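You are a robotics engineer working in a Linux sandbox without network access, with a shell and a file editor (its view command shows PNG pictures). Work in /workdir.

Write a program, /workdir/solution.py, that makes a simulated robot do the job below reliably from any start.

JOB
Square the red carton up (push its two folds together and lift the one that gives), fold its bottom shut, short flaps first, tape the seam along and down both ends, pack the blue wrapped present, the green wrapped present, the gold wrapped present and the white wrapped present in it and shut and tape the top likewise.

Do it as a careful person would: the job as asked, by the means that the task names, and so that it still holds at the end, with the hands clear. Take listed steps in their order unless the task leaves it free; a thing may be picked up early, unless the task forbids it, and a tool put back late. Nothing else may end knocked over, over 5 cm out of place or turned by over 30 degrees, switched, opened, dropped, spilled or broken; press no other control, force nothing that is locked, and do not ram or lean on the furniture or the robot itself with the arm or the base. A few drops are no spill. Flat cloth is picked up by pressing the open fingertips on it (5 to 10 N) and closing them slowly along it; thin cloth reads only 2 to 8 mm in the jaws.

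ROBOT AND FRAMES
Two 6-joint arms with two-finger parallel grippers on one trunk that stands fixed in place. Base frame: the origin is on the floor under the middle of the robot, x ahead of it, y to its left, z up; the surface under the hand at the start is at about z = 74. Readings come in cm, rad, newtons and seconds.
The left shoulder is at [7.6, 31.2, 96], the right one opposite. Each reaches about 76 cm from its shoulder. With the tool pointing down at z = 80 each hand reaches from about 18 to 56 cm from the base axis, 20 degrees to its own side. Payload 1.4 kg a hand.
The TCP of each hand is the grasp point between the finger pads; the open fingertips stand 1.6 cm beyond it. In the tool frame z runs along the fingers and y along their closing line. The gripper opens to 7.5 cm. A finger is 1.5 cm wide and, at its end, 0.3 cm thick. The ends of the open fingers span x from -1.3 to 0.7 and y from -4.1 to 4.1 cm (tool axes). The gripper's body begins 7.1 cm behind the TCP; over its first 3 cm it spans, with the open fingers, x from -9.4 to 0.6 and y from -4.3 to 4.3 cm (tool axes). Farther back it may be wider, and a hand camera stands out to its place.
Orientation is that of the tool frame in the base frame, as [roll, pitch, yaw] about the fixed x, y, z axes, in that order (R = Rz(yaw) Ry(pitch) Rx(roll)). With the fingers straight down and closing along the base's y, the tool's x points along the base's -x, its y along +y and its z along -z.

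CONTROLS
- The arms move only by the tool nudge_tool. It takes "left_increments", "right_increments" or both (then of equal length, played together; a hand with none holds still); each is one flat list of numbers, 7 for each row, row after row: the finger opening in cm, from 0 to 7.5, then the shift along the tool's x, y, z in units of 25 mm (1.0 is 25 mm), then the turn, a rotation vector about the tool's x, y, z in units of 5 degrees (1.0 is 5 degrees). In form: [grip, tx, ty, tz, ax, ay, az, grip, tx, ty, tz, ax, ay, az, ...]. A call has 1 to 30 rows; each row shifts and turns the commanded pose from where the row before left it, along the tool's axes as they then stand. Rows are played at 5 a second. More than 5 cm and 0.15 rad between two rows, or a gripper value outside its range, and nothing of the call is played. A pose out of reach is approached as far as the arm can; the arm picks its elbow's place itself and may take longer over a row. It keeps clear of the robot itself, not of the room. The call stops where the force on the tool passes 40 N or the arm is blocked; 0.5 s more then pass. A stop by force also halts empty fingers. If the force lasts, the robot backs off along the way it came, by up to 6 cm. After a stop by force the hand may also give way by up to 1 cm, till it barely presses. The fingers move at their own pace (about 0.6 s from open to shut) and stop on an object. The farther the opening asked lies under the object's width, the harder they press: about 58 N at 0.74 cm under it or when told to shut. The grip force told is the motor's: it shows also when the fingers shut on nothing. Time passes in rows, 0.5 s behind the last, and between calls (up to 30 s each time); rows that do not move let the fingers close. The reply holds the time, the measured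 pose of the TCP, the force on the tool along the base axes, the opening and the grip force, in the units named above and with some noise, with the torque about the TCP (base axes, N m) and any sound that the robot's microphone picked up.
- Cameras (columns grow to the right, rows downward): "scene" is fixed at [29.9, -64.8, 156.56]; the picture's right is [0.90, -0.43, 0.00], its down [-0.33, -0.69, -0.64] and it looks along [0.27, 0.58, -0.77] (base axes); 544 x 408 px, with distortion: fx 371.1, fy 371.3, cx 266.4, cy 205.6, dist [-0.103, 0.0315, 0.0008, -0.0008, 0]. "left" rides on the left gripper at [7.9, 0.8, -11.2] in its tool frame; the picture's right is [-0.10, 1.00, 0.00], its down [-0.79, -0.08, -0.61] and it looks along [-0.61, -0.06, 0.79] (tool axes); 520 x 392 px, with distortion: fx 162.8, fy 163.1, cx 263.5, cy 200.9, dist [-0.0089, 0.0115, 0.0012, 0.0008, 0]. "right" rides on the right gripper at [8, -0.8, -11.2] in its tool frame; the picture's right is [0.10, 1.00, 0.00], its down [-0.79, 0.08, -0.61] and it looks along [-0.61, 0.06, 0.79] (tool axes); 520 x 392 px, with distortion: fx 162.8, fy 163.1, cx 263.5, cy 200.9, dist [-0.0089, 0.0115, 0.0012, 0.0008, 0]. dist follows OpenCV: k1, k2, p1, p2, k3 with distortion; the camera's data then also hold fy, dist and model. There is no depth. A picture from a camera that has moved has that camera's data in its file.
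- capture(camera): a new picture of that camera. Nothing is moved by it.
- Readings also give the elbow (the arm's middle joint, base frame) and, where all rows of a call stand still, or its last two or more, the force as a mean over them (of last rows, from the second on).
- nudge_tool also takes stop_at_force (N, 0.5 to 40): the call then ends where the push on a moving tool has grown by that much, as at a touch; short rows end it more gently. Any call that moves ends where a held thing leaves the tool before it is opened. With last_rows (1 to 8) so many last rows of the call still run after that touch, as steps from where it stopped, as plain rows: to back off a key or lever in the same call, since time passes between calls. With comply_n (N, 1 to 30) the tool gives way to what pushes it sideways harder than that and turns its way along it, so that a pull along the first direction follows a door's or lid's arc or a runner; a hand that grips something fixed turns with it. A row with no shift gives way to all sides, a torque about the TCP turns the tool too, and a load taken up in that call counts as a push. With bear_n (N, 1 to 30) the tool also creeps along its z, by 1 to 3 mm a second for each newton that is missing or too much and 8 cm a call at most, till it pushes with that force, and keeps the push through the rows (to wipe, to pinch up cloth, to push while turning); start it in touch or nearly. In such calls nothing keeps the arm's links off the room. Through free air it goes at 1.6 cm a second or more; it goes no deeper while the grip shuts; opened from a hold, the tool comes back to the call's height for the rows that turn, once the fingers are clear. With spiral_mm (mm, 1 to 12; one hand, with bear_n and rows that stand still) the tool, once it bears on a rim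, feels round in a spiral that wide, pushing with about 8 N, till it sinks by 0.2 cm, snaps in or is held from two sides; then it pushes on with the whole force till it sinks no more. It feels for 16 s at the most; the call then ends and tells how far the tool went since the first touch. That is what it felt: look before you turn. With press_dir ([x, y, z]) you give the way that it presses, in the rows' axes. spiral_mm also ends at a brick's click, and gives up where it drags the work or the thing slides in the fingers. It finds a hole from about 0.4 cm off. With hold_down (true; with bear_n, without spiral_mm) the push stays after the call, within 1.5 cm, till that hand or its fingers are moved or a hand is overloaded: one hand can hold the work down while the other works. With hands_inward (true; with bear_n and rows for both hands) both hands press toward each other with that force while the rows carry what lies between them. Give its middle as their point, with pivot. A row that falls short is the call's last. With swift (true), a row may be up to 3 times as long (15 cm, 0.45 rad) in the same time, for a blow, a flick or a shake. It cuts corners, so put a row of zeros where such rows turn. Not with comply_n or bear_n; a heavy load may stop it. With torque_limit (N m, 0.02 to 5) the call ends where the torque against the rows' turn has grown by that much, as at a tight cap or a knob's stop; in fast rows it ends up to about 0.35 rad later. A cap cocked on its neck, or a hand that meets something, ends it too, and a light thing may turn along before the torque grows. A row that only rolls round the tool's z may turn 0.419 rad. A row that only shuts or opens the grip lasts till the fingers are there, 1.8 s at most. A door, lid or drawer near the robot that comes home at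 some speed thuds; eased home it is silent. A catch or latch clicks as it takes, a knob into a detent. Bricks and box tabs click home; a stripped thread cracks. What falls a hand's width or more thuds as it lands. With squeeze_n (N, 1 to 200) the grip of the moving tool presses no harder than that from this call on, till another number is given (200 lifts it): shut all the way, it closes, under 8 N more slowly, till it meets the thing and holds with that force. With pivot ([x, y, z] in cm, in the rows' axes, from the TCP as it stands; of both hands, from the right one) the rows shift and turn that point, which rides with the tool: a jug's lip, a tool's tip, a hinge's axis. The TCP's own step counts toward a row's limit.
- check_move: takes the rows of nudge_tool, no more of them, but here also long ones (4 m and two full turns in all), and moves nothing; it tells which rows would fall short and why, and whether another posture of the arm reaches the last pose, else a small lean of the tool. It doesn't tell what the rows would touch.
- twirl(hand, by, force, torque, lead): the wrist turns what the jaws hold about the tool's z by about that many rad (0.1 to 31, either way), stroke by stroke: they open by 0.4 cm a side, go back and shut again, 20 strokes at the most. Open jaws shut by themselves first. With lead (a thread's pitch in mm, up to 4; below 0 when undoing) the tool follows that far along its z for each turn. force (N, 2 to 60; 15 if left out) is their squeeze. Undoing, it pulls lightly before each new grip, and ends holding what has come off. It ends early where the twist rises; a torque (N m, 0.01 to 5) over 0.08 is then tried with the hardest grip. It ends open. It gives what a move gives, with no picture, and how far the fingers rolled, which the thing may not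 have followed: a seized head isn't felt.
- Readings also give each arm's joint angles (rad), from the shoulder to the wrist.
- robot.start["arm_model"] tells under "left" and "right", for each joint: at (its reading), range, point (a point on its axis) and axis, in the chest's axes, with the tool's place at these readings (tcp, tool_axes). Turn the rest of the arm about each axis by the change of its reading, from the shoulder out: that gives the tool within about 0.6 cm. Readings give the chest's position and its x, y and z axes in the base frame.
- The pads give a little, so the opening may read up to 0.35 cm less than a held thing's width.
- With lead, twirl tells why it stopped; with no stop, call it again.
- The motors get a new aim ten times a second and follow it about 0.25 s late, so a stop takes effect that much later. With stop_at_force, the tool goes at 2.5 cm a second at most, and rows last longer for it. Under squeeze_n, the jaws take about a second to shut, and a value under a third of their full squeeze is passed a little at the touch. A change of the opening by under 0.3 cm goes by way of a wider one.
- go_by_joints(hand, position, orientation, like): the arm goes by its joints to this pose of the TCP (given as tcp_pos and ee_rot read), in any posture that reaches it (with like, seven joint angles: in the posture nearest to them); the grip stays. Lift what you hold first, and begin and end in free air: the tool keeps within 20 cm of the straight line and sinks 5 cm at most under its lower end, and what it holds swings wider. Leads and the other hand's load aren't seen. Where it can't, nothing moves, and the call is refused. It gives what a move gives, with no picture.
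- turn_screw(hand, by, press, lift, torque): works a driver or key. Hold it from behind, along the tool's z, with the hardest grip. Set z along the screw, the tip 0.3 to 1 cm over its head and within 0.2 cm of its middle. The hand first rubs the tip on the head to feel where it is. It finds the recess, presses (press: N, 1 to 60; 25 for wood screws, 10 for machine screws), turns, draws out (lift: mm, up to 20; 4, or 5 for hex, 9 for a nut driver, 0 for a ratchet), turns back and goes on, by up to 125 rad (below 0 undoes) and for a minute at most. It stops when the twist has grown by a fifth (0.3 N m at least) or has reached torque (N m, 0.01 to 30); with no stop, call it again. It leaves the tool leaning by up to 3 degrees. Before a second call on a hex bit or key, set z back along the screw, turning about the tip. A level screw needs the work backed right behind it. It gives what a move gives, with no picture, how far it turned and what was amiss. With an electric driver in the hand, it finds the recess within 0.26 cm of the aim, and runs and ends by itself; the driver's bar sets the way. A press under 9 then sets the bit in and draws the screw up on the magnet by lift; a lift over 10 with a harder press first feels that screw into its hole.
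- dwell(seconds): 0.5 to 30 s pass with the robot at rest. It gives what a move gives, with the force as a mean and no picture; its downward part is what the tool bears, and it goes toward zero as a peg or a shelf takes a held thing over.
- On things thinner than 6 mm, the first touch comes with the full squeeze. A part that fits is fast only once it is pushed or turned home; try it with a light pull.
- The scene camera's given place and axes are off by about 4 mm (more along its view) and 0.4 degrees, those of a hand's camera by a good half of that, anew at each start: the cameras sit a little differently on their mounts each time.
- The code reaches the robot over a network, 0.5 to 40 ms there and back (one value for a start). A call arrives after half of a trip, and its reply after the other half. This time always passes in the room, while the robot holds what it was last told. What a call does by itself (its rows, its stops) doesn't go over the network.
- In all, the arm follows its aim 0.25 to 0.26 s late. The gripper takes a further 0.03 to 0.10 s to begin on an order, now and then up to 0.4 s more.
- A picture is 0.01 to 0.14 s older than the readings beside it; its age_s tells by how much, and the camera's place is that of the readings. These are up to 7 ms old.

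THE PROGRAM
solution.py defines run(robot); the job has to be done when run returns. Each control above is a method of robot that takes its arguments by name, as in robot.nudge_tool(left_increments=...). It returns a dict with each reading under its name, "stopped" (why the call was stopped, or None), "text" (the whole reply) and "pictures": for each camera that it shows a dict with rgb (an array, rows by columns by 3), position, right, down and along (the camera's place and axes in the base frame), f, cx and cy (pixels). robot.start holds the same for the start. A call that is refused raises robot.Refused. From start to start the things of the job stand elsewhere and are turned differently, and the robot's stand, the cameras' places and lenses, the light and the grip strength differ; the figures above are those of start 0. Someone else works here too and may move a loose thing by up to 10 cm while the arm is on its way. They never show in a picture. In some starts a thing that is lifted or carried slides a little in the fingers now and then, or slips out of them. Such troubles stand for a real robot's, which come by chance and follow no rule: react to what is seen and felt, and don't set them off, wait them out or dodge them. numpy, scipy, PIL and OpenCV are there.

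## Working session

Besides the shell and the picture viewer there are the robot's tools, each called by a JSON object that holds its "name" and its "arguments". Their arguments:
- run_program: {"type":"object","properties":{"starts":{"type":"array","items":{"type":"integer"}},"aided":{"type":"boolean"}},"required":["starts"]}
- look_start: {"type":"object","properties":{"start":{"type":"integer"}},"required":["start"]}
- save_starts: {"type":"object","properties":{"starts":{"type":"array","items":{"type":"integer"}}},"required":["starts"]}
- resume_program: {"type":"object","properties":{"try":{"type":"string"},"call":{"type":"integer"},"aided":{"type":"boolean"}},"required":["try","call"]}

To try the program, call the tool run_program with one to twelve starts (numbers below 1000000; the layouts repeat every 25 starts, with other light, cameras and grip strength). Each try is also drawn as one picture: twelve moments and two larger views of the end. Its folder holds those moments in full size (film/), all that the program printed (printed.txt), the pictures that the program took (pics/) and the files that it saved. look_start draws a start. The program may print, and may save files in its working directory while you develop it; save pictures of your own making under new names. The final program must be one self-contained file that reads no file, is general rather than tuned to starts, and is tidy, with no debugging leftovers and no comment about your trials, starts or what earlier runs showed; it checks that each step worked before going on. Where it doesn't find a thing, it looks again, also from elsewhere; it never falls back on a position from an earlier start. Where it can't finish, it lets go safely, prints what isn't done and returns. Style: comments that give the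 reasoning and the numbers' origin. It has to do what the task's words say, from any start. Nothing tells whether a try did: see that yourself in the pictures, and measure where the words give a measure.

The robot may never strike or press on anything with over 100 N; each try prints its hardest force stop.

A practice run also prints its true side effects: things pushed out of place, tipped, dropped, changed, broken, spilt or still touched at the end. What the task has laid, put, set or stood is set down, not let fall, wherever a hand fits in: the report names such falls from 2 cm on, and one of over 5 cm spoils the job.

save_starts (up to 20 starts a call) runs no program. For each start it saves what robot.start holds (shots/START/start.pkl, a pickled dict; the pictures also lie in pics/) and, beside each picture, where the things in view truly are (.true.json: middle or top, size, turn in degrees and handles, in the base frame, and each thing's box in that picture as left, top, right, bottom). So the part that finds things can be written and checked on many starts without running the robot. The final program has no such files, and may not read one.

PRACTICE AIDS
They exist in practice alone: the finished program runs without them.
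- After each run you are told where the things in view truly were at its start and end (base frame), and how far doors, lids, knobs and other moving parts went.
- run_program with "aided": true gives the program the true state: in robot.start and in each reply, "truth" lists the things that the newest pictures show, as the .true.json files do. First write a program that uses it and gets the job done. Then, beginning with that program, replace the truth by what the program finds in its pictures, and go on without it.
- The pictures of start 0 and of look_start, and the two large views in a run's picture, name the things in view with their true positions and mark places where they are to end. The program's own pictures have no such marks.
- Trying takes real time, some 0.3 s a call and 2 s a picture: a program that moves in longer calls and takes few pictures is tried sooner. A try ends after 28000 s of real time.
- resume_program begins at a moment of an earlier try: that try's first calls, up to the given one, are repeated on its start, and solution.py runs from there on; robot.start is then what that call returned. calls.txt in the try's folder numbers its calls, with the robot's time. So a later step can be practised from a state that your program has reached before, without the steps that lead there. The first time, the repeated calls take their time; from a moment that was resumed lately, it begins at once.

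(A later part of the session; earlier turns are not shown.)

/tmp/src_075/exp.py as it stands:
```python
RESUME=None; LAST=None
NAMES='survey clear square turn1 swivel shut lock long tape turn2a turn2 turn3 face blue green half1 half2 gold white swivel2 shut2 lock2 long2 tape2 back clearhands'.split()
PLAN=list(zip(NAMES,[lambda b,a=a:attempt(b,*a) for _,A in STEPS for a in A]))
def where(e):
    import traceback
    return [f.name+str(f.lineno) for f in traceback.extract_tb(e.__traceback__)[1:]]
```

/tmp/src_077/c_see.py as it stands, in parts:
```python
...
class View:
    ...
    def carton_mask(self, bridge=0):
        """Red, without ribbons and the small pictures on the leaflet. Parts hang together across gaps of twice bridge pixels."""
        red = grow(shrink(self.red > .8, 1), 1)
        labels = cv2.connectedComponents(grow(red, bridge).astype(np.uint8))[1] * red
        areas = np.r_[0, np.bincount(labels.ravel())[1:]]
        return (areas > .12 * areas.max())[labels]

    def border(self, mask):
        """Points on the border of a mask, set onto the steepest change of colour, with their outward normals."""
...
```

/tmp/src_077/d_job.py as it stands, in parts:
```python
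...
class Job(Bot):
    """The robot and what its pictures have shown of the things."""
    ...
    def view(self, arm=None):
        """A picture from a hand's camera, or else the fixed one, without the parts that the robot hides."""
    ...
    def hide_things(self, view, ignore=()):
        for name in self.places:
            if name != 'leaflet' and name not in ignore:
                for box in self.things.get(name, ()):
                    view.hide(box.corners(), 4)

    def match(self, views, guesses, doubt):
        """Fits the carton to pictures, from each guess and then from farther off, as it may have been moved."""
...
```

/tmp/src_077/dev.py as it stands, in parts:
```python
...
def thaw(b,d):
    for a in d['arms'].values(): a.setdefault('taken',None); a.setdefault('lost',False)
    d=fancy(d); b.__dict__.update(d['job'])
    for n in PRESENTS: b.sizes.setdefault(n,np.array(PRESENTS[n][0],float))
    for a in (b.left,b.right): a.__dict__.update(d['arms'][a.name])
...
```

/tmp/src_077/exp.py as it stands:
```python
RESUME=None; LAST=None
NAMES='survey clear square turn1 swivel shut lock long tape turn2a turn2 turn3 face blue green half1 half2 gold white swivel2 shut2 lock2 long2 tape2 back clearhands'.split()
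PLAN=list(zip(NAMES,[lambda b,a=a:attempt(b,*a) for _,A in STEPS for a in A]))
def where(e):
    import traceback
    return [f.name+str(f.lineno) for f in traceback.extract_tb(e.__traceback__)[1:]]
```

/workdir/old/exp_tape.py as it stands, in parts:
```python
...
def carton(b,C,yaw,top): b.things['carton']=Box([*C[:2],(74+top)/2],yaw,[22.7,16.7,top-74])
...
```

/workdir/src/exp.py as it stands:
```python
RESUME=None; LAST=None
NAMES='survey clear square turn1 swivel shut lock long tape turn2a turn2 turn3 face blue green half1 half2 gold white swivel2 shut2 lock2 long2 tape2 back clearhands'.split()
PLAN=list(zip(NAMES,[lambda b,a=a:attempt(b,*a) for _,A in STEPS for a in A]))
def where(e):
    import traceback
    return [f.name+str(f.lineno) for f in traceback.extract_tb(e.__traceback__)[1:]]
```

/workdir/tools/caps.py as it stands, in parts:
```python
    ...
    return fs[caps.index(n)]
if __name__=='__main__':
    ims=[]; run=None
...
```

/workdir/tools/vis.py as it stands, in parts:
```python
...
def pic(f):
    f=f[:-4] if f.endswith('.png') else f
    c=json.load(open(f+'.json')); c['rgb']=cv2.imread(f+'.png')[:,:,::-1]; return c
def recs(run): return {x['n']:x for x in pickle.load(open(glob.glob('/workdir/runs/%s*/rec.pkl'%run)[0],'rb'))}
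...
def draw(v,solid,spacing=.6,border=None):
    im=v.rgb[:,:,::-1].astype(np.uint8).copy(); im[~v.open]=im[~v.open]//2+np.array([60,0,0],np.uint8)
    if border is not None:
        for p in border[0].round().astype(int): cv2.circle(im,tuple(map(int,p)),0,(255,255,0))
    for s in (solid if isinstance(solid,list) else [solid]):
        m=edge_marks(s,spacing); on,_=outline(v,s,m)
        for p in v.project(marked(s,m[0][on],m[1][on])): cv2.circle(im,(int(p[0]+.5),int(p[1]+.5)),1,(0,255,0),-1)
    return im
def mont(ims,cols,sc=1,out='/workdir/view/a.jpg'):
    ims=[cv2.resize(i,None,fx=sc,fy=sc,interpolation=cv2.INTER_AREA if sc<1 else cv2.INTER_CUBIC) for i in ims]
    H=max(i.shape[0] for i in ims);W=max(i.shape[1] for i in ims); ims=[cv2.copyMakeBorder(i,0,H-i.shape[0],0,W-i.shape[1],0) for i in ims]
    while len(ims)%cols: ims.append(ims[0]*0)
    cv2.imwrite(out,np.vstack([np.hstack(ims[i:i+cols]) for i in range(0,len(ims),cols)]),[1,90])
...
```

View /workdir/view/a.jpg

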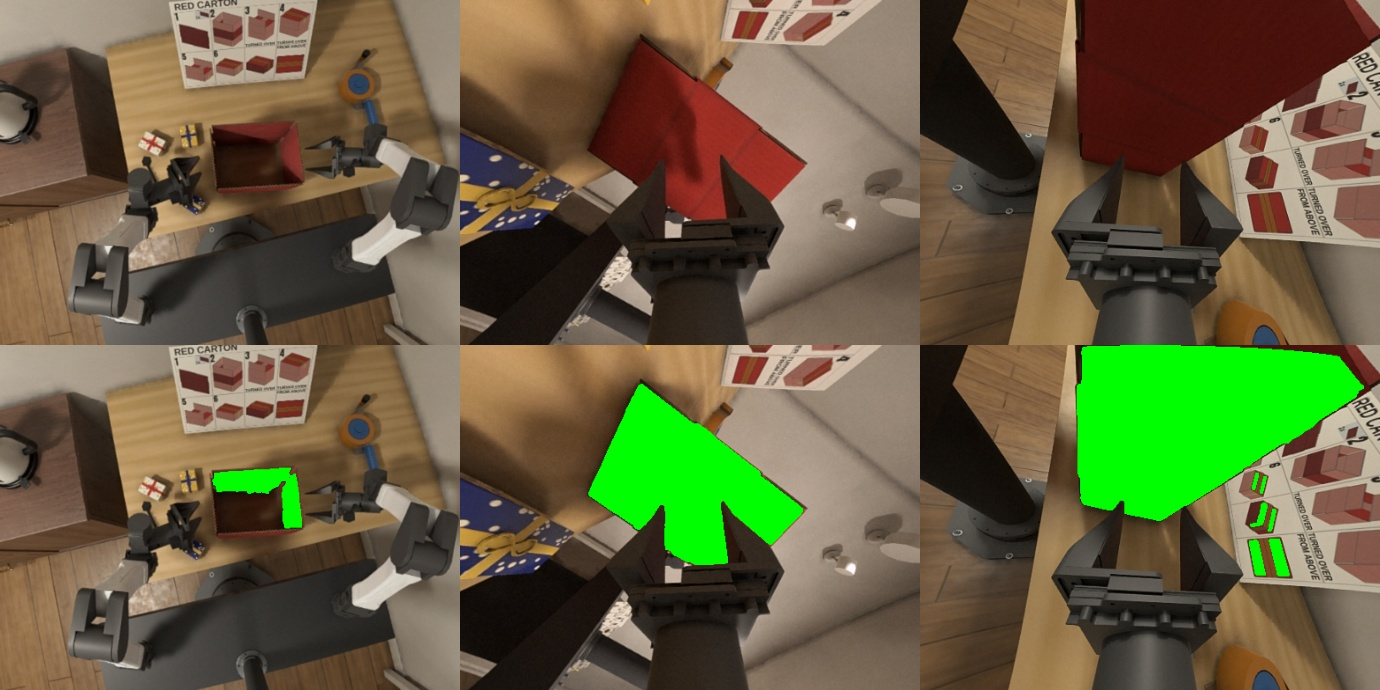

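View /workdir/runs/077_start170/film.png

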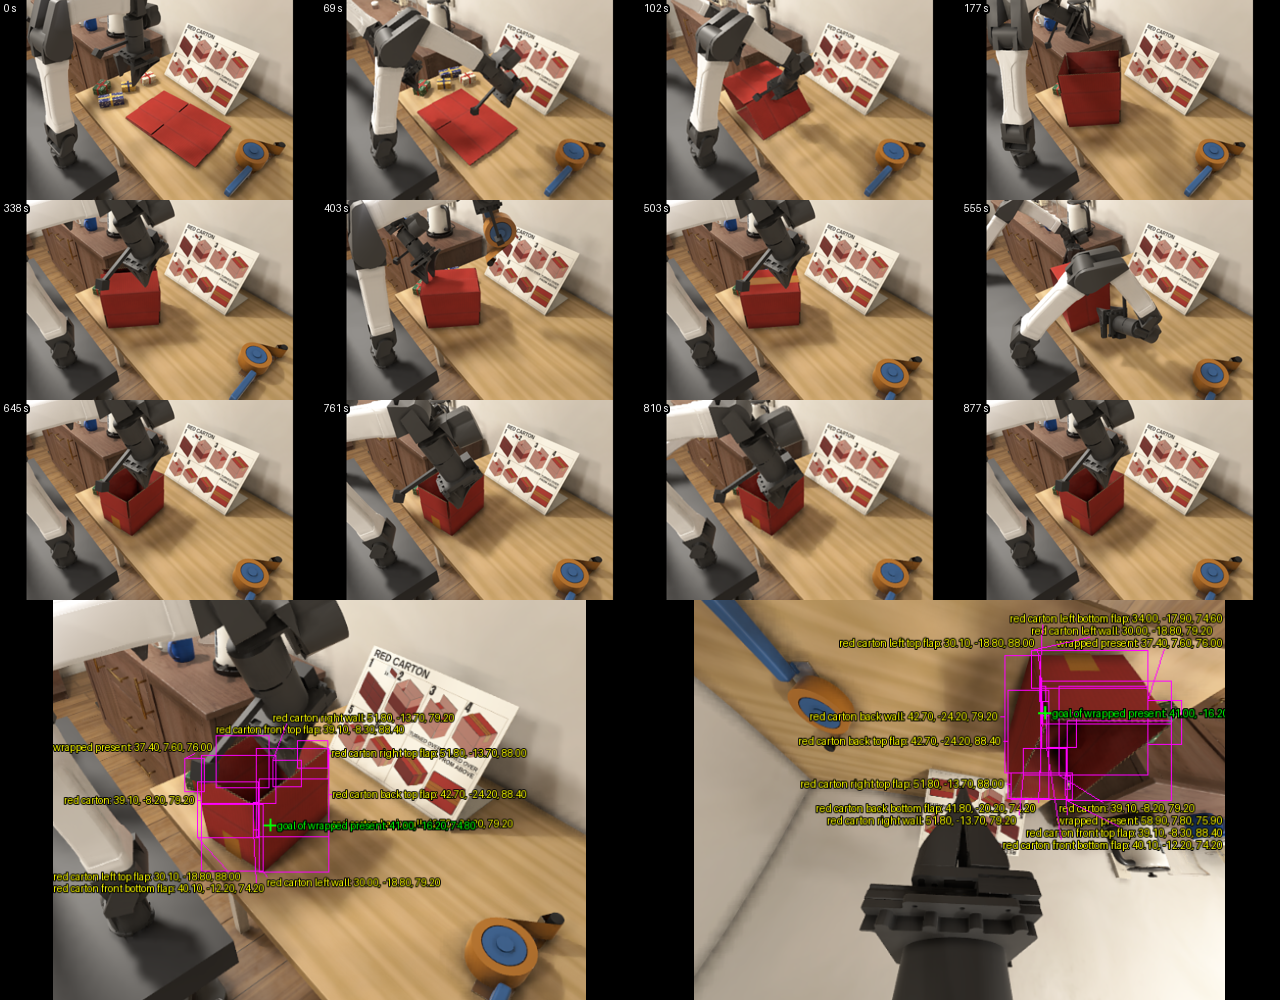

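```bash
cd /workdir; cat src/[a-z]_*.py src/dev.py src/exp.py > solution.py; head -1 src/exp.py; cat tools/sum.sh; cat tools/vis.py | head -40
```

```text
RESUME=None; LAST=None
#!/bin/bash
# sum.sh [run no] : last step reached and retries
cd /workdir; N=${1:-$(ls runs | tail -1 | cut -d_ -f1)}; for R in runs/${N}_*; do echo "#### $R $(grep '^==' $R/log.txt | tail -1)"; awk '/^==/{s=$2} /RETRY/{print "  ",s,$0}' $R/log.txt | sed "s/'//g; s/attempt[0-9]*, //; s/ [a-z]b90//g" | cut -c1-190 | head -${2:-5}; done
import sys; sys.path.insert(0,'/workdir/tools')
from off import *; import off,json,glob,pickle,os
def pic(f):
    f=f[:-4] if f.endswith('.png') else f
    c=json.load(open(f+'.json')); c['rgb']=cv2.imread(f+'.png')[:,:,::-1]; return c
def recs(run): return {x['n']:x for x in pickle.load(open(glob.glob('/workdir/runs/%s*/rec.pkl'%run)[0],'rb'))}
def tpose(x,h): return np.array(x[h+'_tcp_pos']),Rotation.from_euler('xyz',x[h+'_ee_rot']).as_matrix()
def draw(v,solid,spacing=.6,border=None):
    im=v.rgb[:,:,::-1].astype(np.uint8).copy(); im[~v.open]=im[~v.open]//2+np.array([60,0,0],np.uint8)
    if border is not None:
        for p in border[0].round().astype(int): cv2.circle(im,tuple(map(int,p)),0,(255,255,0))
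    for s in (solid if isinstance(solid,list) else [solid]):
        m=edge_marks(s,spacing); on,_=outline(v,s,m)
        for p in v.project(marked(s,m[0][on],m[1][on])): cv2.circle(im,(int(p[0]+.5),int(p[1]+.5)),1,(0,255,0),-1)
    return im
def mont(ims,cols,sc=1,out='/workdir/view/a.jpg'):
    ims=[cv2.resize(i,None,fx=sc,fy=sc,interpolation=cv2.INTER_AREA if sc<1 else cv2.INTER_CUBIC) for i in ims]
    H=max(i.shape[0] for i in ims);W=max(i.shape[1] for i in ims); ims=[cv2.copyMakeBorder(i,0,H-i.shape[0],0,W-i.shape[1],0) for i in ims]
    while len(ims)%cols: ims.append(ims[0]*0)
    cv2.imwrite(out,np.vstack([np.hstack(ims[i:i+cols]) for i in range(0,len(ims),cols)]),[1,90])
def hand_mask(v,p,R,gap):
    """own gripper"""
    v.open&=~grow((abs(v.red)<.3)&(abs(v.blue)<.27)&(v.light<125)&(np.arange(v.red.shape[0])[:,None]>165),1)
def replay_view(run,n):
    """the View of capture n of a run, with the job as it stood"""
    R=recs(run); d=glob.glob('/workdir/runs/%s*'%run)[0]; caps=[k for k in sorted(R) if R[k]['what']=='capture']; fs=sorted(glob.glob(d+'/pics/*.png')); fs=fs[len(fs)-len(caps):]
    x=R[n]; cam=x['kw']['camera']
    class P:
        start=x; n=0; last=x
        def capture(s,camera): return {**x,'pictures':{camera:pic(fs[caps.index(n)])}}
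    j=Job(P()); thaw(j,x['job']); return j,j.view(None if cam=='scene' else getattr(j,cam))
off.G['log']=lambda *a:None
```

{"name": "run_program", "arguments": {"starts": [170,171,164,167], "aided": true}}

```text
start 170: the program ran to its end; ended at 1260 s after 718 calls; force stops 0; side effects: none; picture: runs/078_start170/film.png
truly, at the start (base frame, cm): red carton middle [50.0, -25.4, 74.2], turned -82.0 degrees; wrapped present middle [36.3, -3.8, 75.9], turned -25.0 degrees; red carton inside top [45.6, -26.0, 82.3], turned -82.0 degrees; wrapped present middle [37.4, 7.4, 76.0], turned 32.0 degrees; wrapped present middle [48.6, 0.0, 75.7], turned 151.0 degrees; wrapped present middle [60.1, -0.9, 76.0], turned -8.0 degrees; red carton left bottom flap middle [40.9, -23.6, 74.8], turned to 0.0 degrees (shut 90.0, open 0.0); red carton front bottom flap middle [41.0, -26.6, 74.2], turned to 0.0 degrees (shut 90.0, open 0.0); red carton left wall middle [49.6, -22.4, 74.8], turned to 2.0 degrees (shut 90.0, open 0.0); red carton back bottom flap middle [43.1, -42.4, 75.1], turned to 0.0 degrees (shut 90.0, open 0.0); red carton right bottom flap middle [43.9, -45.4, 74.5], turned to -0.0 degrees (shut 90.0, open 0.0); kettle switch middle [63.8, 41.3, 85.8], turned to 0.0 degrees (shut 0.0, open 14.0); red carton back wall middle [52.2, -41.2, 75.1], turned to 178.0 degrees (shut 90.0, open 0.0); red carton left top flap middle [58.3, -21.2, 74.8], turned to 0.0 degrees (shut 90.0, open 0.0); red carton front top flap middle [59.1, -24.1, 74.2], turned to 0.0 degrees (shut 90.0, open 0.0); red carton right wall middle [52.6, -44.2, 74.5], turned to 2.0 degrees (shut 90.0, open 0.0)
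truly, at the end (base frame, cm): red carton middle [38.9, -22.4, 79.2], turned 147.0 degrees; red carton front top flap middle [41.1, -19.0, 84.3], turned to 90.2 degrees (shut 90.0, open 0.0); red carton left top flap middle [49.3, -19.4, 83.9], turned to 89.9 degrees (shut 90.0, open 0.0); red carton right top flap middle [37.3, -11.7, 83.9], turned to 89.9 degrees (shut 90.0, open 0.0); red carton right wall middle [33.9, -9.5, 79.2], turned to 90.1 degrees (shut 90.0, open 0.0); red carton back top flap middle [45.6, -12.1, 84.3], turned to 90.2 degrees (shut 90.0, open 0.0); red carton left wall middle [52.7, -21.6, 79.2], turned to 90.1 degrees (shut 90.0, open 0.0); red carton back wall middle [47.8, -8.7, 79.2], turned to 89.9 degrees (shut 90.0, open 0.0)
truly, parts that move: red carton left bottom flap turns from 90 (shut) to 0 (open) degrees: 0 at the start, 0 to 122 on the way, 89.7 at the end; red carton front bottom flap turns from 90 (shut) to 0 (open) degrees: 0 at the start, -0.5 to 90.3 on the way, 90 at the end; red carton left wall turns from 90 (shut) to 0 (open) degrees: 2 at the start, 2 to 135 on the way, 90.1 at the end; red carton back bottom flap turns from 90 (shut) to 0 (open) degrees: 0 at the start, 0 to 90.3 on the way, 90 at the end; red carton right bottom flap turns from 90 (shut) to 0 (open) degrees: -0 at the start, -0 to 136.6 on the way, 89.7 at the end; kettle switch turns from 0 (shut) to 14 (open) degrees: 0 at the start, 0 to 0 on the way, 0 at the end; red carton back wall turns from 90 (shut) to 0 (open) degrees: 178 at the start, 45 to 178 on the way, 89.9 at the end; red carton left top flap turns from 90 (shut) to 0 (open) degrees: 0 at the start, 0 to 121.8 on the way, 89.9 at the end
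Beginning an action anew, because the long flaps sprang open.
Beginning an action anew, because the green present has slipped from the hand.
Beginning an action anew, because the green present has slipped from the hand.
Beginning an action anew, because the gold present has slipped from the hand.

start 171: the program ran to its end; ended at 308 s after 135 calls; force stops 0; side effects: none; picture: runs/078_start171/film.png
truly, at the start (base frame, cm): red carton middle [41.6, -10.3, 74.2], turned -83.0 degrees; wrapped present middle [34.5, 11.7, 75.9], turned 43.0 degrees; red carton inside top [37.2, -10.9, 82.3], turned -83.0 degrees; wrapped present middle [40.6, 25.3, 76.0], turned 15.0 degrees; wrapped present middle [54.5, 6.0, 75.7], turned -2.0 degrees; wrapped present middle [54.7, 18.6, 76.0], turned 50.0 degrees; red carton left bottom flap middle [32.5, -8.4, 74.8], turned to 0.0 degrees (shut 90.0, open 0.0); red carton front bottom flap middle [32.5, -11.5, 74.2], turned to 0.0 degrees (shut 90.0, open 0.0); red carton left wall middle [41.2, -7.3, 74.8], turned to 2.0 degrees (shut 90.0, open 0.0); red carton back bottom flap middle [34.5, -27.3, 75.1], turned to 0.0 degrees (shut 90.0, open 0.0); red carton left top flap middle [49.9, -6.3, 74.8], turned to 0.0 degrees (shut 90.0, open 0.0); red carton front top flap middle [50.6, -9.2, 74.2], turned to 0.0 degrees (shut 90.0, open 0.0); red carton back wall middle [43.6, -26.2, 75.1], turned to 178.0 degrees (shut 90.0, open 0.0); red carton back top flap middle [52.6, -25.1, 75.1], turned to 0.0 degrees (shut 90.0, open 0.0)
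truly, at the end (base frame, cm): red carton middle [31.8, -9.9, 87.1], turned -99.0 degrees; wrapped present middle [34.5, 11.7, 75.9], turned 43.0 degrees; red carton inside top [39.8, -11.3, 91.6], turned -99.0 degrees; wrapped present middle [54.6, 6.6, 75.7], turned -5.0 degrees; wrapped present middle [54.7, 18.6, 76.0], turned 50.0 degrees; red carton right wall middle [38.1, -22.1, 87.1], turned to 91.4 degrees (shut 90.0, open 0.0); red carton left wall middle [41.7, 0.0, 87.1], turned to 91.4 degrees (shut 90.0, open 0.0); red carton right bottom flap middle [38.1, -22.1, 95.9], turned to -0.0 degrees (shut 90.0, open 0.0); red carton left bottom flap middle [41.7, 0.0, 95.9], turned to -0.0 degrees (shut 90.0, open 0.0); red carton left top flap middle [41.7, -0.1, 78.4], turned to 1.3 degrees (shut 90.0, open 0.0); red carton right top flap middle [38.1, -22.1, 78.4], turned to -0.0 degrees (shut 90.0, open 0.0); red carton back wall middle [48.0, -12.2, 87.1], turned to 88.6 degrees (shut 90.0, open 0.0); red carton front bottom flap middle [31.8, -9.9, 96.3], turned to 0.1 degrees (shut 90.0, open 0.0); red carton back bottom flap middle [48.0, -12.2, 96.3], turned to 0.0 degrees (shut 90.0, open 0.0); red carton front top flap middle [31.9, -9.9, 78.0], turned to 1.8 degrees (shut 90.0, open 0.0); red carton back top flap middle [48.0, -12.2, 78.0], turned to -0.3 degrees (shut 90.0, open 0.0)
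truly, parts that move: red carton left bottom flap turns from 90 (shut) to 0 (open) degrees: 0 at the start, 0 to 0 on the way, -0 at the end; red carton front bottom flap turns from 90 (shut) to 0 (open) degrees: 0 at the start, 0 to 0.1 on the way, 0.1 at the end; red carton left wall turns from 90 (shut) to 0 (open) degrees: 2 at the start, 2 to 135 on the way, 91.4 at the end; red carton back bottom flap turns from 90 (shut) to 0 (open) degrees: 0 at the start, 0 to 0 on the way, 0 at the end; red carton left top flap turns from 90 (shut) to 0 (open) degrees: 0 at the start, 0 to 2.8 on the way, 1.3 at the end; red carton front top flap turns from 90 (shut) to 0 (open) degrees: 0 at the start, 0 to 1.8 on the way, 1.8 at the end; red carton back wall turns from 90 (shut) to 0 (open) degrees: 178 at the start, 45 to 178 on the way, 88.6 at the end; red carton back top flap turns from 90 (shut) to 0 (open) degrees: 0 at the start, -0.4 to 0 on the way, -0.3 at the end
Beginning an action anew, because the carton is not as expected.
Beginning an action anew, because the carton is not as expected.
Beginning an action anew, because the carton is not as expected.
Beginning an action anew, because the carton is not as expected.
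Beginning an action anew, because the carton is not as expected.
Beginning an action anew, because the carton is not as expected.

start 164: the program ran to its end; ended at 1177 s after 679 calls; force stops 0; side effects: none; picture: runs/078_start164/film.png
truly, at the start (base frame, cm): wrapped present middle [51.8, 6.0, 75.9], turned 13.0 degrees; red carton inside top [42.2, -12.5, 82.3], turned -80.0 degrees; wrapped present middle [40.5, 14.1, 76.0], turned 101.0 degrees; wrapped present middle [65.4, 8.8, 75.7], turned 51.0 degrees; wrapped present middle [50.2, 15.1, 76.0], turned 168.0 degrees; red carton left bottom flap middle [37.5, -10.3, 74.8], turned to 0.0 degrees (shut 90.0, open 0.0); red carton front bottom flap middle [37.6, -13.3, 74.2], turned to 0.0 degrees (shut 90.0, open 0.0); red carton left wall middle [46.1, -8.7, 74.8], turned to 2.0 degrees (shut 90.0, open 0.0); red carton back bottom flap middle [40.5, -29.1, 75.1], turned to 0.0 degrees (shut 90.0, open 0.0); red carton left top flap middle [54.7, -7.2, 74.8], turned to 0.0 degrees (shut 90.0, open 0.0); red carton right bottom flap middle [41.5, -32.0, 74.5], turned to -0.0 degrees (shut 90.0, open 0.0); red carton back wall middle [49.5, -27.4, 75.1], turned to 178.0 degrees (shut 90.0, open 0.0); red carton front top flap middle [55.6, -10.1, 74.2], turned to 0.0 degrees (shut 90.0, open 0.0); red carton back top flap middle [58.5, -25.8, 75.1], turned to 0.0 degrees (shut 90.0, open 0.0)
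truly, at the end (base frame, cm): red carton middle [38.8, -20.8, 79.2], turned 146.0 degrees; red carton front top flap middle [41.0, -17.4, 84.3], turned to 89.9 degrees (shut 90.0, open 0.0); red carton right top flap middle [37.4, -10.0, 83.9], turned to 89.9 degrees (shut 90.0, open 0.0); red carton right wall middle [34.0, -7.7, 79.2], turned to 89.6 degrees (shut 90.0, open 0.0); red carton back top flap middle [45.5, -10.5, 84.3], turned to 90.2 degrees (shut 90.0, open 0.0); red carton back wall middle [47.8, -7.1, 79.2], turned to 90.4 degrees (shut 90.0, open 0.0)
truly, parts that move: red carton left bottom flap turns from 90 (shut) to 0 (open) degrees: 0 at the start, 0 to 126.9 on the way, 89.7 at the end; red carton front bottom flap turns from 90 (shut) to 0 (open) degrees: 0 at the start, 0 to 90.3 on the way, 90 at the end; red carton left wall turns from 90 (shut) to 0 (open) degrees: 2 at the start, 2 to 135 on the way, 89.6 at the end; red carton back bottom flap turns from 90 (shut) to 0 (open) degrees: 0 at the start, -0.6 to 90.3 on the way, 89.8 at the end; red carton left top flap turns from 90 (shut) to 0 (open) degrees: 0 at the start, -0.5 to 121.2 on the way, 89.9 at the end; red carton right bottom flap turns from 90 (shut) to 0 (open) degrees: -0 at the start, -0 to 132.5 on the way, 89.7 at the end; red carton back wall turns from 90 (shut) to 0 (open) degrees: 178 at the start, 45 to 178 on the way, 90.4 at the end; red carton front top flap turns from 90 (shut) to 0 (open) degrees: 0 at the start, -1.3 to 90.3 on the way, 89.9 at the end
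Beginning an action anew, because the blue present has slipped from the hand.
Beginning an action anew, because the hand missed the blue present.
Beginning an action anew, because the blue present cannot be reached.
Beginning an action anew, because the gold present cannot be reached.

start 167: the program ran to its end; ended at 1344 s after 784 calls; force stops 0; side effects: none; picture: runs/078_start167/film.png
truly, at the start (base frame, cm): red carton middle [50.1, -16.0, 74.2], turned -87.0 degrees; wrapped present middle [50.5, 9.4, 75.9], turned 167.0 degrees; red carton inside top [45.6, -16.3, 82.3], turned -87.0 degrees; wrapped present middle [38.5, 12.7, 76.0], turned 81.0 degrees; wrapped present middle [67.4, -5.3, 75.7], turned 79.0 degrees; wrapped present middle [66.3, 7.3, 76.0], turned -107.0 degrees; red carton front bottom flap middle [41.0, -16.5, 74.2], turned to 0.0 degrees (shut 90.0, open 0.0); red carton back bottom flap middle [41.8, -32.5, 75.1], turned to 0.0 degrees (shut 90.0, open 0.0); red carton left bottom flap middle [41.2, -13.5, 74.8], turned to 0.0 degrees (shut 90.0, open 0.0); red carton left wall middle [49.9, -13.0, 74.8], turned to 2.0 degrees (shut 90.0, open 0.0); red carton back wall middle [51.0, -32.0, 75.1], turned to 178.0 degrees (shut 90.0, open 0.0); red carton left top flap middle [58.6, -12.5, 74.8], turned to 0.0 degrees (shut 90.0, open 0.0); red carton front top flap middle [59.2, -15.5, 74.2], turned to 0.0 degrees (shut 90.0, open 0.0); red carton back top flap middle [60.1, -31.5, 75.1], turned to 0.0 degrees (shut 90.0, open 0.0)
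truly, at the end (base frame, cm): red carton middle [39.2, -19.7, 79.2], turned 146.0 degrees; red carton front top flap middle [41.5, -16.3, 84.3], turned to 90.2 degrees (shut 90.0, open 0.0); red carton right top flap middle [37.8, -8.8, 83.9], turned to 90.0 degrees (shut 90.0, open 0.0); red carton right wall middle [34.5, -6.6, 79.2], turned to 89.4 degrees (shut 90.0, open 0.0); red carton back top flap middle [46.0, -9.4, 84.3], turned to 90.2 degrees (shut 90.0, open 0.0); red carton left top flap middle [49.6, -16.8, 83.9], turned to 90.0 degrees (shut 90.0, open 0.0); red carton back wall middle [48.2, -6.0, 79.2], turned to 90.6 degrees (shut 90.0, open 0.0); blue tape gun middle [58.9, -51.4, 76.9], turned 34.0 degrees
truly, parts that move: red carton front bottom flap turns from 90 (shut) to 0 (open) degrees: 0 at the start, -0.4 to 90.3 on the way, 90 at the end; red carton back bottom flap turns from 90 (shut) to 0 (open) degrees: 0 at the start, -0.3 to 90.3 on the way, 90 at the end; red carton left bottom flap turns from 90 (shut) to 0 (open) degrees: 0 at the start, 0 to 117.7 on the way, 89.7 at the end; red carton left wall turns from 90 (shut) to 0 (open) degrees: 2 at the start, 2 to 135 on the way, 89.4 at the end; red carton back wall turns from 90 (shut) to 0 (open) degrees: 178 at the start, 45 to 178 on the way, 90.6 at the end; red carton left top flap turns from 90 (shut) to 0 (open) degrees: 0 at the start, 0 to 118.8 on the way, 90 at the end; red carton front top flap turns from 90 (shut) to 0 (open) degrees: 0 at the start, -1 to 90.3 on the way, 90.2 at the end; red carton back top flap turns from 90 (shut) to 0 (open) degrees: 0 at the start, -0.4 to 90.3 on the way, 90.2 at the end
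Beginning an action anew, because the gold present cannot be reached.
Beginning an action anew, because the gold present cannot be reached.
Beginning an action anew, because the gold present cannot be reached.
Beginning an action anew, because the fingers slipped off the fold.
Beginning an action anew, because the blue present cannot be reached.
Beginning an action anew, because the blue present cannot be reached.
```

```bash
cd /workdir; grep -E "see|RETRY|==" runs/078_start171/log.txt | cut -c1-170 | sed -n 6,40p; cat tools/off.py; ls tools; sed -n 215,346p src/c_see.py
```

```text
== square 11 t10
16 see 42.8,-18.3,74.6/-83 r2 f0,0,0,0 q0.87 l -0.0,0.3,0.2,0.4,-1.9,-0.7 r 0.5,-0.7,-0.3,0.9,-1.4,-2.4 T 42.6,-18.2,74.7/-83 r2  
33 see 41.4,-5.4,80.1/-85 r134 f0,0,0,0 q0.76 l -0.0,0.2,0.3,0.1,-2.1,-0.9 T 41.1,-5.2,80.0/- r135 lt3 
40 see 42.0,-10.3,82.3/-84 r93 f0,0,0,0 q0.78 l 0.0,0.2,0.5,-0.1,-1.6,-0.9 r 0.5,-0.2,-0.0,1.8,-1.6,-1.1 T 41.7,-10.2,82.3/-85 r92  
== turn1 40 t66
46 see 42.0,-10.4,82.3/-85 r93 f0,0,0,0 q0.77 l 0.1,0.5,0.6,0.2,-2.2,0.3 r 0.1,-0.8,0.3,1.8,-0.4,-1.1 T 41.7,-10.2,82.3/-85 r92  
53 see 40.1,-11.1,87.0/-99 r91 f0,0,0,0 q0.43 l 0.0,0.5,-0.5,0.2,-2.7,-0.5 r 0.6,-0.7,-0.1,0.5,-0.4,-2.5 T 39.9,-11.1,87.1/-99 r91  6s
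53 RETRY the carton is not as expected ['stand_up2403', 'turn_over1436', 'look934'] T 39.9,-11.1,87.1/-99 r91 
61 see 40.2,-11.1,87.0/-99 r91 f0,0,0,0 q0.60 l -0.1,0.3,0.5,0.1,-1.4,-1.0 r 0.4,-0.2,-0.0,1.6,-1.2,-1.4 T 39.9,-11.1,87.1/-99 r91  3s
67 see 40.2,-11.1,87.0/-100 r92 f0,0,0,0 q0.50 l -0.3,0.4,-0.2,0.2,-2.0,0.2 r -0.1,-0.5,0.3,1.8,-0.2,-0.5 T 39.9,-11.1,87.1/-99 r91  2s
67 RETRY the carton is not as expected ['stand_up2403', 'turn_over1419', 'look934'] T 39.9,-11.1,87.1/-99 r91 
76 see 40.2,-11.1,87.0/-99 r92 f0,0,0,0 q0.59 l -0.1,0.3,0.6,0.2,-1.4,-1.0 r 0.4,-0.2,0.0,1.7,-1.2,-1.4 T 39.9,-11.1,87.1/-99 r91  3s
81 see 40.1,-11.2,87.0/-100 r92 f0,0,0,0 q0.45 l 0.4,0.5,0.6,0.2,-2.4,-0.0 r -0.0,-0.6,0.3,1.7,-0.2,-0.9 T 39.9,-11.1,87.1/-99 r91  
81 RETRY the carton is not as expected ['stand_up2403', 'turn_over1419', 'look934'] T 39.9,-11.1,87.1/-99 r91 
89 see 40.3,-11.1,87.0/-99 r92 f0,0,0,0 q0.60 l -0.1,0.3,0.6,0.2,-1.4,-0.9 r 0.4,-0.2,0.0,1.6,-1.2,-1.4 T 39.9,-11.1,87.1/-99 r91  3s
94 see 40.1,-11.3,87.0/-99 r91 f0,0,0,0 q0.47 l 0.2,0.4,0.6,0.2,-2.4,0.0 r 0.5,-0.8,-0.0,0.7,-0.6,-1.9 T 39.9,-11.1,87.1/-99 r91  3s
94 RETRY the carton is not as expected ['stand_up2403', 'turn_over1419', 'look934'] T 39.9,-11.1,87.1/-99 r91 
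102 see 40.2,-11.1,87.0/-99 r92 f0,0,0,0 q0.60 l -0.1,0.2,0.6,0.2,-1.4,-1.0 r 0.4,-0.2,0.0,1.6,-1.2,-1.4 T 39.9,-11.1,87.1/-99 r91  3s
107 see 40.1,-11.1,87.0/-99 r91 f0,0,0,0 q0.41 l 0.2,0.4,0.6,0.3,-2.2,0.1 r 0.5,-0.8,-0.1,0.5,-0.5,-2.3 T 39.9,-11.1,87.1/-99 r91  3s
107 RETRY the carton is not as expected ['stand_up2403', 'turn_over1419', 'look934'] T 39.9,-11.1,87.1/-99 r91 
115 see 40.3,-11.1,87.0/-99 r92 f0,0,0,0 q0.60 l -0.1,0.3,0.6,0.3,-1.4,-1.0 r 0.4,-0.2,0.0,1.6,-1.2,-1.5 T 39.9,-11.1,87.1/-99 r91  4s
120 see 40.1,-11.2,87.0/-99 r90 f0,0,0,0 q0.43 l 0.3,0.4,0.3,0.2,-2.4,0.0 r 0.6,-0.8,-0.1,0.7,-0.5,-2.4 T 39.9,-11.1,87.1/-99 r91  3s
120 RETRY the carton is not as expected ['stand_up2403', 'turn_over1419', 'look934'] T 39.9,-11.1,87.1/-99 r91 
128 see 40.3,-11.0,87.0/-99 r92 f0,0,0,0 q0.60 l -0.2,0.3,0.6,0.3,-1.4,-0.9 r 0.4,-0.2,0.0,1.6,-1.2,-1.4 T 39.9,-11.1,87.1/-99 r91  4s
134 see 40.1,-11.2,87.0/-99 r91 f0,0,0,0 q0.45 l 0.2,0.4,0.5,0.1,-2.0,0.2 r 0.4,-0.7,0.1,1.0,-0.5,-1.6 T 39.9,-11.1,87.1/-99 r91  3s
134 RETRY the carton is not as expected ['stand_up2403', 'turn_over1419', 'look934'] T 39.9,-11.1,87.1/-99 r91 
import sys,glob; sys.path.insert(0,'/workdir/tools')
G={'__name__':'offline'}
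for f in sorted(glob.glob('/workdir/src/[a-z]_*.py'))+['/workdir/src/dev.py']: exec(compile(open(f).read(),f,'exec'),G)
globals().update({k:v for k,v in G.items() if not k.startswith('__')})
calfit.py
calib.py
calls.py
cam.py
caps.py
dry.py
dry_patch.py
ed.py
final.py
fitview.py
gunmap.py
gunt.py
ins.py
last.sh
lay.py
logs.sh
low.sh
mc.py
mc.sh
mk.sh
mont.py
off.py
rec.py
sheet.py
spots.py
sum.sh
t1.py
t2.py
t3.py
vis.py
        for view, likeness in zip(views, maps):
            # A mark counts by the area that it shows to the camera.
            shown = np.maximum(((marks[some, 3:6] @ turns) * unit(view.camera()[0] - points)).sum(-1), 0) * marks[some, 7]
            found = np.take_along_axis(view.read(likeness, view.project(points)), colour[some][None, :, None], -1)
            kinds = np.eye(len(used))[colour[some]]
            sums, areas = (shown * found[..., 0]) @ kinds, shown @ kinds + 1e-9
            # One colour alone is not enough: much in the room is plain white.
            total += sums.sum(-1) / areas.sum(-1) + .5 * np.minimum((sums / areas).min(-1) + .3, 0)
        return total / len(views)

    poses = poses[np.argsort(-scores(poses, soft, slice(48)))[:600]]
    for step, keep in ((.5, 12), (.3, 6), (.15, 3), (.08, 1)):
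        best = poses[np.argsort(-scores(poses, soft))[:keep]]
        poses = (best[:, None] + step * grid(*[(-1, 0, 1)] * 2, (-10, -5, 0, 5, 10))).reshape(-1, 3)
    final = scores(poses, sharp)
    return poses[final.argmax()], final.max()


def table_edge(views, inner, outwards):
    """How far the table goes on from a row of points on it: to the first change of tint all along the row, or out of sight."""
    ways, change, seen = np.arange(0, 30, .25), 0, 0
    for view in views:
        pixels = view.project(inner + col(ways)[:, None] * outwards)
        tints, known = view.read(view.tint, pixels), view.read(view.open, pixels)
        known = known[4:] & known[:-4]
        # The grain changes the tint by about 0.05, the edge by over 0.15 even against a wooden floor.
        change += (np.minimum(norm(tints[4:] - tints[:-4]) / .15, 1) * known).sum(1)
        seen += known.sum(1)
    share = change / (seen + 8)
    first = np.argmax(share > .68)
    return ways[2 + first + share[first:first + 5].argmax()] if share.max() > .68 else ways[np.argmin(seen > 8)]


# ---------------------------------------------------------------- the things
# Size, wrapping and ribbon, in the order in which the job names them.
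PRESENTS = dict(blue=((11.5, 5.2, 3.8), 'gold'), green=((8.5, 5.5, 4), 'red'),
                gold=((7, 5, 3.4), 'blue'), white=((7.5, 5.4, 4), 'red'))
RIBBON = .9
LYING = np.eye(3), rot(X, 90), rot(Y, 90)     # flat, on a side, on an end
LEAFLET = np.array([19.3, 42, 26.5])     # it stands like a tent, with its ridge over the middle
# The gun from the middle of its handle: x towards the roller, y towards the roll, z across.
ROLL, ROLLER, GUN_HALF = np.array([12.4, 2.45, 0]), np.array([23.4, -3.3, 0]), 2.9
HANDLE, HUB = np.array([6, 1.05, 1.0]), 3.65


def called(name):
    return name + ' present' if name in PRESENTS else name


def present_marks(name, stance):
    size, ribbon = PRESENTS[name]
    a, b, c = np.diag(size) / 2 @ stance.T
    centre, marks = abs(a + b + c) * Z, []
    # The ribbon crosses on the two broad faces and runs over the middle of the others. It is thin, so it counts double.
    for out, u, v in ((c, a, b), (-c, -a, b), (a, b, c), (-a, -b, c), (b, -a, c), (-b, a, c)):
        middle, du, dv = centre + out, unit(u) * RIBBON / 2, unit(v) * RIBBON / 2 * (v is b)
        if middle[2] > 1:
            marks += 2 * (patch(middle, du, v, ribbon, 1) + (patch(middle, u, dv, ribbon, 1) if v is b else []))
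            for i, j in grid((-1, 1), (-1, 1)):
                marks += patch(middle + i * (u + du) / 2 + j * (v + dv) / 2, (u - du) / 2, (v - dv) / 2, name, .9)
    return marks


def gun_marks(up):
    """The gun lies with its roll up (1), or after a fall with its grey plate up (-1). That hides most of the roll."""
    top, mirror = 2 * GUN_HALF * Z, np.array([1, up, 1])
    handle = patch(Z * (GUN_HALF + HANDLE[2] - .6 * (up < 0)) + X * up, X * HANDLE[0] * (.8 + .2 * up), Y * HANDLE[1], 'steel', 1)
    middle = patch(ROLL + top, 2.6 * X, 2.6 * Y, 'steel', 1) if up > 0 else patch(top + 11 * X - .4 * Y, 5 * X, 2.6 * Y, 'white', 1.4)
    rim = [(ROLL + top + 4.6 * az(a)) * mirror for a in (range(0, 360, 20) if up > 0 else range(30, 151, 10))]
    return 2 * handle + middle + [mark for spot in rim for mark in patch(spot, .6 * X, .6 * Y, 'orange', 2)]


def leaflet_marks():
    """The white margin along its lower edge, the reddest pictures above that, and table before and beside it."""
    up, half = unit(LEAFLET * [.5, 0, 1]), LEAFLET[1] / 2 * Y
    return (patch(1.2 * up, up, half, 'white', 1) + patch(-.9 * X, .8 * X, half, 'table', 1)
            + [m for y in (-5.3, -15.8) for m in patch(7.3 * up + y * Y, 2.2 * up, 2.8 * Y, 'red', 1) * 2]
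            + [m for s in (1, -1) for m in patch(s * (half + 1.5 * Y) + .5 * X, .5 * X, 1.5 * Y, 'table', 1) * 4])


# ---------------------------------------------------------------- the carton
# Inner half length and width, half heights of the long and the short walls, flap and board, as on the carton.
LONG, SHORT, WALLS, FLAP, BOARD = 11., 8., (5.05, 4.7), 8., .35
STANDING, ON_LONG_WALL, ON_SHORT_WALL = np.eye(3), rot(X, 90), rot(Y, 90)


def carton_solid(numbers, stance, table):
    """The twelve boards. numbers: x, y, yaw, the angle between the walls, four upper and four lower flaps.

    The walls and flaps go round from the long one at -y by way of the short one at +x.
    """
    corners = col([-1, 1, 1, -1]) * LONG * X + col([-1, -1, 1, 1]) * SHORT * az(numbers[3])
    along = unit(np.roll(corners, -1, 0) - corners)
    out, length, height = np.cross(along, Z), np.tile([LONG, SHORT], 2), np.tile(WALLS, 2)
    middle = corners + along * col(length) + out * BOARD / 2
    centres, ups = [middle], [np.tile(Z, (4, 1))]
    for end, angles in ((Z, numbers[4:8]), (-Z, numbers[8:12])):
        ups.append(end * col(cos(angles)) - out * col(sin(angles)))
        centres.append(middle + end * col(height) + ups[-1] * FLAP / 2)
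    ups, along = np.vstack(ups), np.tile(along, (3, 1))
    turn = rot(Z, numbers[2]) @ stance
    centres, axes = np.vstack(centres) @ turn.T, turn @ np.stack([along, np.cross(ups, along), ups], -1)
    half = np.c_[np.r_[length, length - .25, length - .25], [BOARD / 2] * 12, np.r_[height, [FLAP / 2] * 8]]
    lowest = (centres[:, 2] - (abs(axes[:, 2]) * half).sum(-1)).min()
    return centres + [numbers[0], numbers[1], table - lowest], axes, half


class Carton:
    def __init__(self, numbers, stance, table):
        self.numbers, self.stance, self.table = np.array(numbers, float), stance, table
        self.solid = carton_solid(self.numbers, stance, table)
        self.centre, self.yaw, self.rack = self.solid[0][:4].mean(0), self.numbers[2], self.numbers[3]
        self.upper, self.axes = self.numbers[4:8], rot(Z, self.yaw) @ stance
        self.rim = self.centre + WALLS[0] * Z

    def changed(self, pose=None, rack=None, upper=None, lower=None, stance=None):
        numbers = self.numbers.copy()
        for where, new in ((slice(0, 3), pose), (3, rack), (slice(4, 8), upper), (slice(8, 12), lower)):
            if new is not None:
                numbers[where] = new
        return Carton(numbers, self.stance if stance is None else stance, self.table)

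    def at(self, along=0, across=0, above=0):
        """A point from the middle of the standing carton's rim: along the seam, to its left, and upwards."""
        return self.rim + az(self.yaw) * col(along) + az(self.yaw + 90) * col(across) + Z * col(above)

    def boards(self):
        return [Box(centre, axes, 2 * half) for centre, axes, half in zip(*self.solid)]

    def bounds(self):
        corners = (np.vstack([board.corners() for board in self.boards()]) - self.centre) @ self.axes
        return Box(self.centre + self.axes @ (corners.min(0) + corners.max(0)) / 2, self.axes, np.ptp(corners, axis=0))
```

```bash
cd /workdir; for s in 167 164; do echo "## $s"; awk '/^== (clear|blue|green|gold|white)/{p=1} /^== (square|half1|swivel2)/{p=0} p' runs/078_start$s/log.txt | grep -E "==|RETRY|pick (hold|place|hook|tip)|pulled|tipped|took" | sed 's/ T [-0-9.,]*\/[-0-9]* r[0-9]*.*//; s/ T -\/.*//' | cut -c1-150 | head -75; done
```

```text
## 167
== clear 11 t10
   pick hook left 1.61 [ 1.  0. 38.]
19 pulled 59.3,9.9,79.5 T 60.3,9.4,76.0/-101 t0
   pick hook left 1.61 [ 1.  0. 58.]
27 pulled 55.3,10.5,121.8 T 56.3,10.0,76.0/-60 t0
   pick place blue 1.41 1.03 [47.09 13.5  75.  ] 11
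   pick hold blue left 0.76 [180.  80.]
   pick hold blue left 1.00 [180.  56.]
   pick hold blue left 1.00 [180.  56.]
36 took blue gap 5.21 45.9,8.7,163.4 T 47.1,8.9,75.9/164 t0
   pick place blue 1.51 1.06 [45.59 10.5  75.  ] 10
   pick hook right 1.26 [-1.  0. 38.]
50 pulled 66.1,-4.2,128.7 T 63.4,-6.3,75.7/40 t0
   pick hook right 1.13 [ 1.  0. 38.]
   pick hook right 1.27 [ -1. -30.  54.]
61 pulled 63.8,-5.5,99.2 T 61.7,-5.8,75.7/14 t0
   pick hook right 1.20 [-1.  0. 46.]
   pick hook right 1.22 [-1. 30. 58.]
75 pulled 60.9,-6.9,27.2 T 61.1,-7.4,75.7/29 t0
   pick hold gold right 0.46 [ 0. 44.]
   pick hold gold right -4.12 [ 0. 44.]
78 RETRY the gold present cannot be reached ['clear_table2306', 'move_present2291', 'take_present2077', 'hold2070']
   pick tip left -0.51 [270.  36.  -1.]
   pick hook right 1.18 [ -1. -30.  50.]
94 pulled 62.0,-6.3,101.8 T 59.9,-6.8,75.7/12 t0
   pick hook right 1.37 [-1.  0. 50.]
   pick hook right 1.28 [-1. 30. 62.]
108 pulled 59.0,-7.3,29.6 T 59.4,-7.9,75.7/28 t0
   pick hold gold right 0.96 [ 0. 52.]
   pick hold gold right -4.04 [ 0. 52.]
111 RETRY the gold present cannot be reached ['clear_table2306', 'move_present2291', 'take_present2077', 'hold2070']
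   pick tip left -0.79 [270.  48.  -1.]
   pick hook left 1.36 [ -1. -10.  34.]
127 pulled 54.2,-3.5,24.6 T 54.9,-3.7,75.7/24 t0
   pick hold gold right 0.92 [ 0. 48.]
   pick hold gold right -4.08 [ 0. 48.]
130 RETRY the gold present cannot be reached ['clear_table2306', 'move_present2291', 'take_present2077', 'hold2070']
   pick tip left -0.65 [270.  64.  -1.]
   pick hook left 1.68 [ -1. -30.  46.]
146 pulled 51.5,2.2,21.0 T 51.9,1.9,75.7/21 t0
   pick hold gold left 1.00 [ 0. 56.]
   pick hold gold left -0.10 [ 0. 56.]
153 took gold gap 4.98 50.1,1.3,23.2 T 51.8,2.1,75.7/21 t0
   pick place gold 1.05 1.10 [41.09 21.   75.  ] 6
== blue 448 t767
   pick hold blue right 0.60 [ 0. 48.]
   pick hold blue right -0.99 [ 0. 48.]
451 RETRY the blue present cannot be reached ['pack2338', 'take_present2077', 'hold2070']
   pick hold blue left 1.00 [180.  56.]
   pick hold blue left 1.00 [180.  56.]
466 took blue gap 5.21 46.6,11.5,72.4 T 47.1,11.7,75.9/-107 t0
   pick place blue 1.51 1.06 [45.59 10.5  75.  ] 9
   pick hold blue right 0.60 [ 0. 48.]
   pick hold blue right -0.45 [ 0. 48.]
477 RETRY the blue present cannot be reached ['pack2338', 'take_present2077', 'hold2070']
   pick hold blue right 1.00 [ 0. 56.]
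   pick hold blue right 0.77 [ 0. 56.]
492 took blue gap 5.18 46.5,10.7,75.7 T 46.4,10.5,75.9/75 t0
== green 508 t876
   pick hold green right 1.00 [ 0. 56.]
   pick hold green right 1.00 [ 0. 56.]
515 took green gap 5.48 38.0,13.3,78.0 T 38.0,12.9,76.0/77 t0
== gold 559 t948
   pick hold gold right 0.92 [ 0. 48.]
   pick hold gold right 0.39 [ 0. 48.]
566 took gold gap 5.02 42.2,22.7,72.3 T 42.0,21.9,75.7/74 t0
== white 582 t989
   pick hold white left 1.00 [180.  56.]
   pick hold white left 1.00 [180.  56.]
589 took white gap 5.38 55.8,10.1,119.7 T 56.5,10.1,76.0/-61 t0
   pick place white 1.68 1.10 [53.09 10.5  30.  ] 15
   pick hold white right 0.92 [ 0. 48.]
   pick hold white right 0.79 [ 0. 48.]
602 took white gap 5.38 53.9,10.8,28.4 T 53.5,10.8,76.0/29 t0
== clearhands 782 t1341
## 164
== clear 11 t10
   pick hook left 1.54 [ -1. -30.  38.]
19 pulled 62.4,12.9,48.7 T 61.2,13.5,75.7/48 t0
   pick hook left 1.84 [-1.  0. 54.]
30 pulled 57.4,15.8,12.4 T 56.9,15.8,75.7/11 t0
== blue 291 t531
   pick hold blue right 0.96 [ 0. 52.]
   pick hold blue right 0.96 [ 0. 52.]
298 took blue gap 5.20 52.5,6.7,10.5 T 51.8,6.3,75.9/11 t0
301 RETRY the blue present has slipped from the hand ['pack2368', 'travel410', 'play310']
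   pick hold blue left 0.47 [ 0. 68.]
   pick hold blue left 0.50 [ 0. 68.]
322 took blue gap 0.00 54.9,7.6,23.6 T 45.9,2.8,75.9/24 t0
322 RETRY the hand missed the blue present ['pack2336', 'move_present2291', 'take_present2083', 'grasp980']
   pick hold blue left 0.51 [ 0. 64.]
   pick hold blue left -0.76 [180.  76.]
333 RETRY the blue present cannot be reached ['pack2336', 'move_present2291', 'take_present2074', 'hold2070']
   pick hold blue right 1.00 [ 0. 56.]
   pick hold blue right 1.00 [ 0. 56.]
348 took blue gap 5.20 46.4,3.3,23.1 T 45.9,2.6,75.9/23 t0
== green 364 t647
   pick hold green right 1.00 [ 0. 56.]
   pick hold green right 1.00 [ 0. 56.]
374 took green gap 5.50 40.8,14.9,100.3 T 40.5,14.1,76.0/101 t0
== gold 418 t726
   pick hold gold left 1.00 [ 0. 56.]
   pick hold gold left -4.00 [ 0. 56.]
421 RETRY the gold present cannot be reached ['pack2336', 'move_present2291', 'take_present2077', 'hold2070']
   pick tip left -0.71 [270.  72.  -1.]
   pick hook left 1.83 [ -1. -30.  62.]
437 pulled 55.7,19.1,159.6 T 55.5,18.9,75.7/-20 t0
   pick place white 1.67 1.10 [47.57 13.5  45.  ] 15
   pick hold white left 0.96 [180.  60.]
   pick hold white left 1.00 [ 0. 56.]
   pick hold white left 1.00 [ 0. 56.]
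446 took white gap 5.38 47.2,16.5,9.9 T 47.0,16.7,76.0/-170 t0
   pick place white 1.69 1.10 [46.07 16.5  75.  ] 14
   pick hold gold left 1.00 [180.  56.]
   pick hold gold left 1.00 [180.  56.]
459 took gold gap 4.98 55.6,19.1,160.0 T 55.6,19.1,75.7/-20 t0
   pick place gold 1.63 1.10 [53.57  9.   15.  ] 15
   pick hold gold right 0.96 [ 0. 52.]
   pick hold gold right 0.51 [ 0. 52.]
472 took gold gap 4.98 54.3,9.8,14.2 T 53.5,9.5,75.7/15 t0
== white 488 t845
   pick hold white right 0.92 [ 0. 48.]
   pick hold white right 0.74 [ 0. 48.]
495 took white gap 5.39 46.3,17.9,74.5 T 45.6,16.4,76.0/-104 t0
== clearhands 677 t1174
== end 679 t1177
```

```bash
cd /workdir; nproc; cat > /tmp/look.py <<'E'
import sys; sys.path.insert(0,'/workdir/tools')
from vis import *
def looks(run):
    R=recs(run); out=[]
    for k in sorted(R):
        if R[k]['what']=='capture' and R[k]['kw']['camera']=='scene' and R[k]['job']['job']['carton']:
            g=[k]
            while g[-1]+1 in R and R[g[-1]+1]['what']=='capture' and R[g[-1]+1]['kw']['camera']!='scene': g.append(g[-1]+1)
            if len(g)>1: out.append(g)
    return R,out
def setup(run,R,g):
    d=glob.glob('/workdir/runs/%s*'%run)[0]; caps=[k for k in sorted(R) if R[k]['what']=='capture']; fs=sorted(glob.glob(d+'/pics/*.png')); fs=fs[len(fs)-len(caps):]
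    it=iter(g)
    class P:
        start=R[g[0]]; n=0; last=R[g[0]]
        def capture(s,camera): n=next(it); return {**R[n],'pictures':{camera:pic(fs[caps.index(n)])}}
    j=Job(P()); thaw(j,R[g[0]]['job']); views=[j.view(None if R[n]['kw']['camera']=='scene' else getattr(j,R[n]['kw']['camera'])) for n in g]
    for v in views: j.hide_things(v)
    return j,views
if __name__=='__main__':
    run=sys.argv[1]; R,L=looks(run); ims=[]
    for n in map(int,sys.argv[2:]):
        g=[g for g in L if n in g][0]; j,views=setup(run,R,g)
        sh,c,e=j.match(views,[j.carton,*j.guesses],np.r_[2,2,6,3,8*((j.carton.upper>0)&(j.carton.upper<90)),np.zeros(4)]); print(n,sh,c.centre,c.yaw)
        for v,er in zip(views,e[0].reshape(-1,6)):
            v.error=er; ims.append(draw(v,c.solid,1.2,v.border(v.carton_mask(6 if v.arm else 0))))
    mont(ims,3,.85)
E
python3 /tmp/look.py 078_start171 107 115
```

```text
2
107 0.40955631399317405 [ 40.15 -11.11  87.05] -98.52650661572103
115 0.5986078886310905 [ 40.26 -11.1   87.05] -99.48010603799578
```

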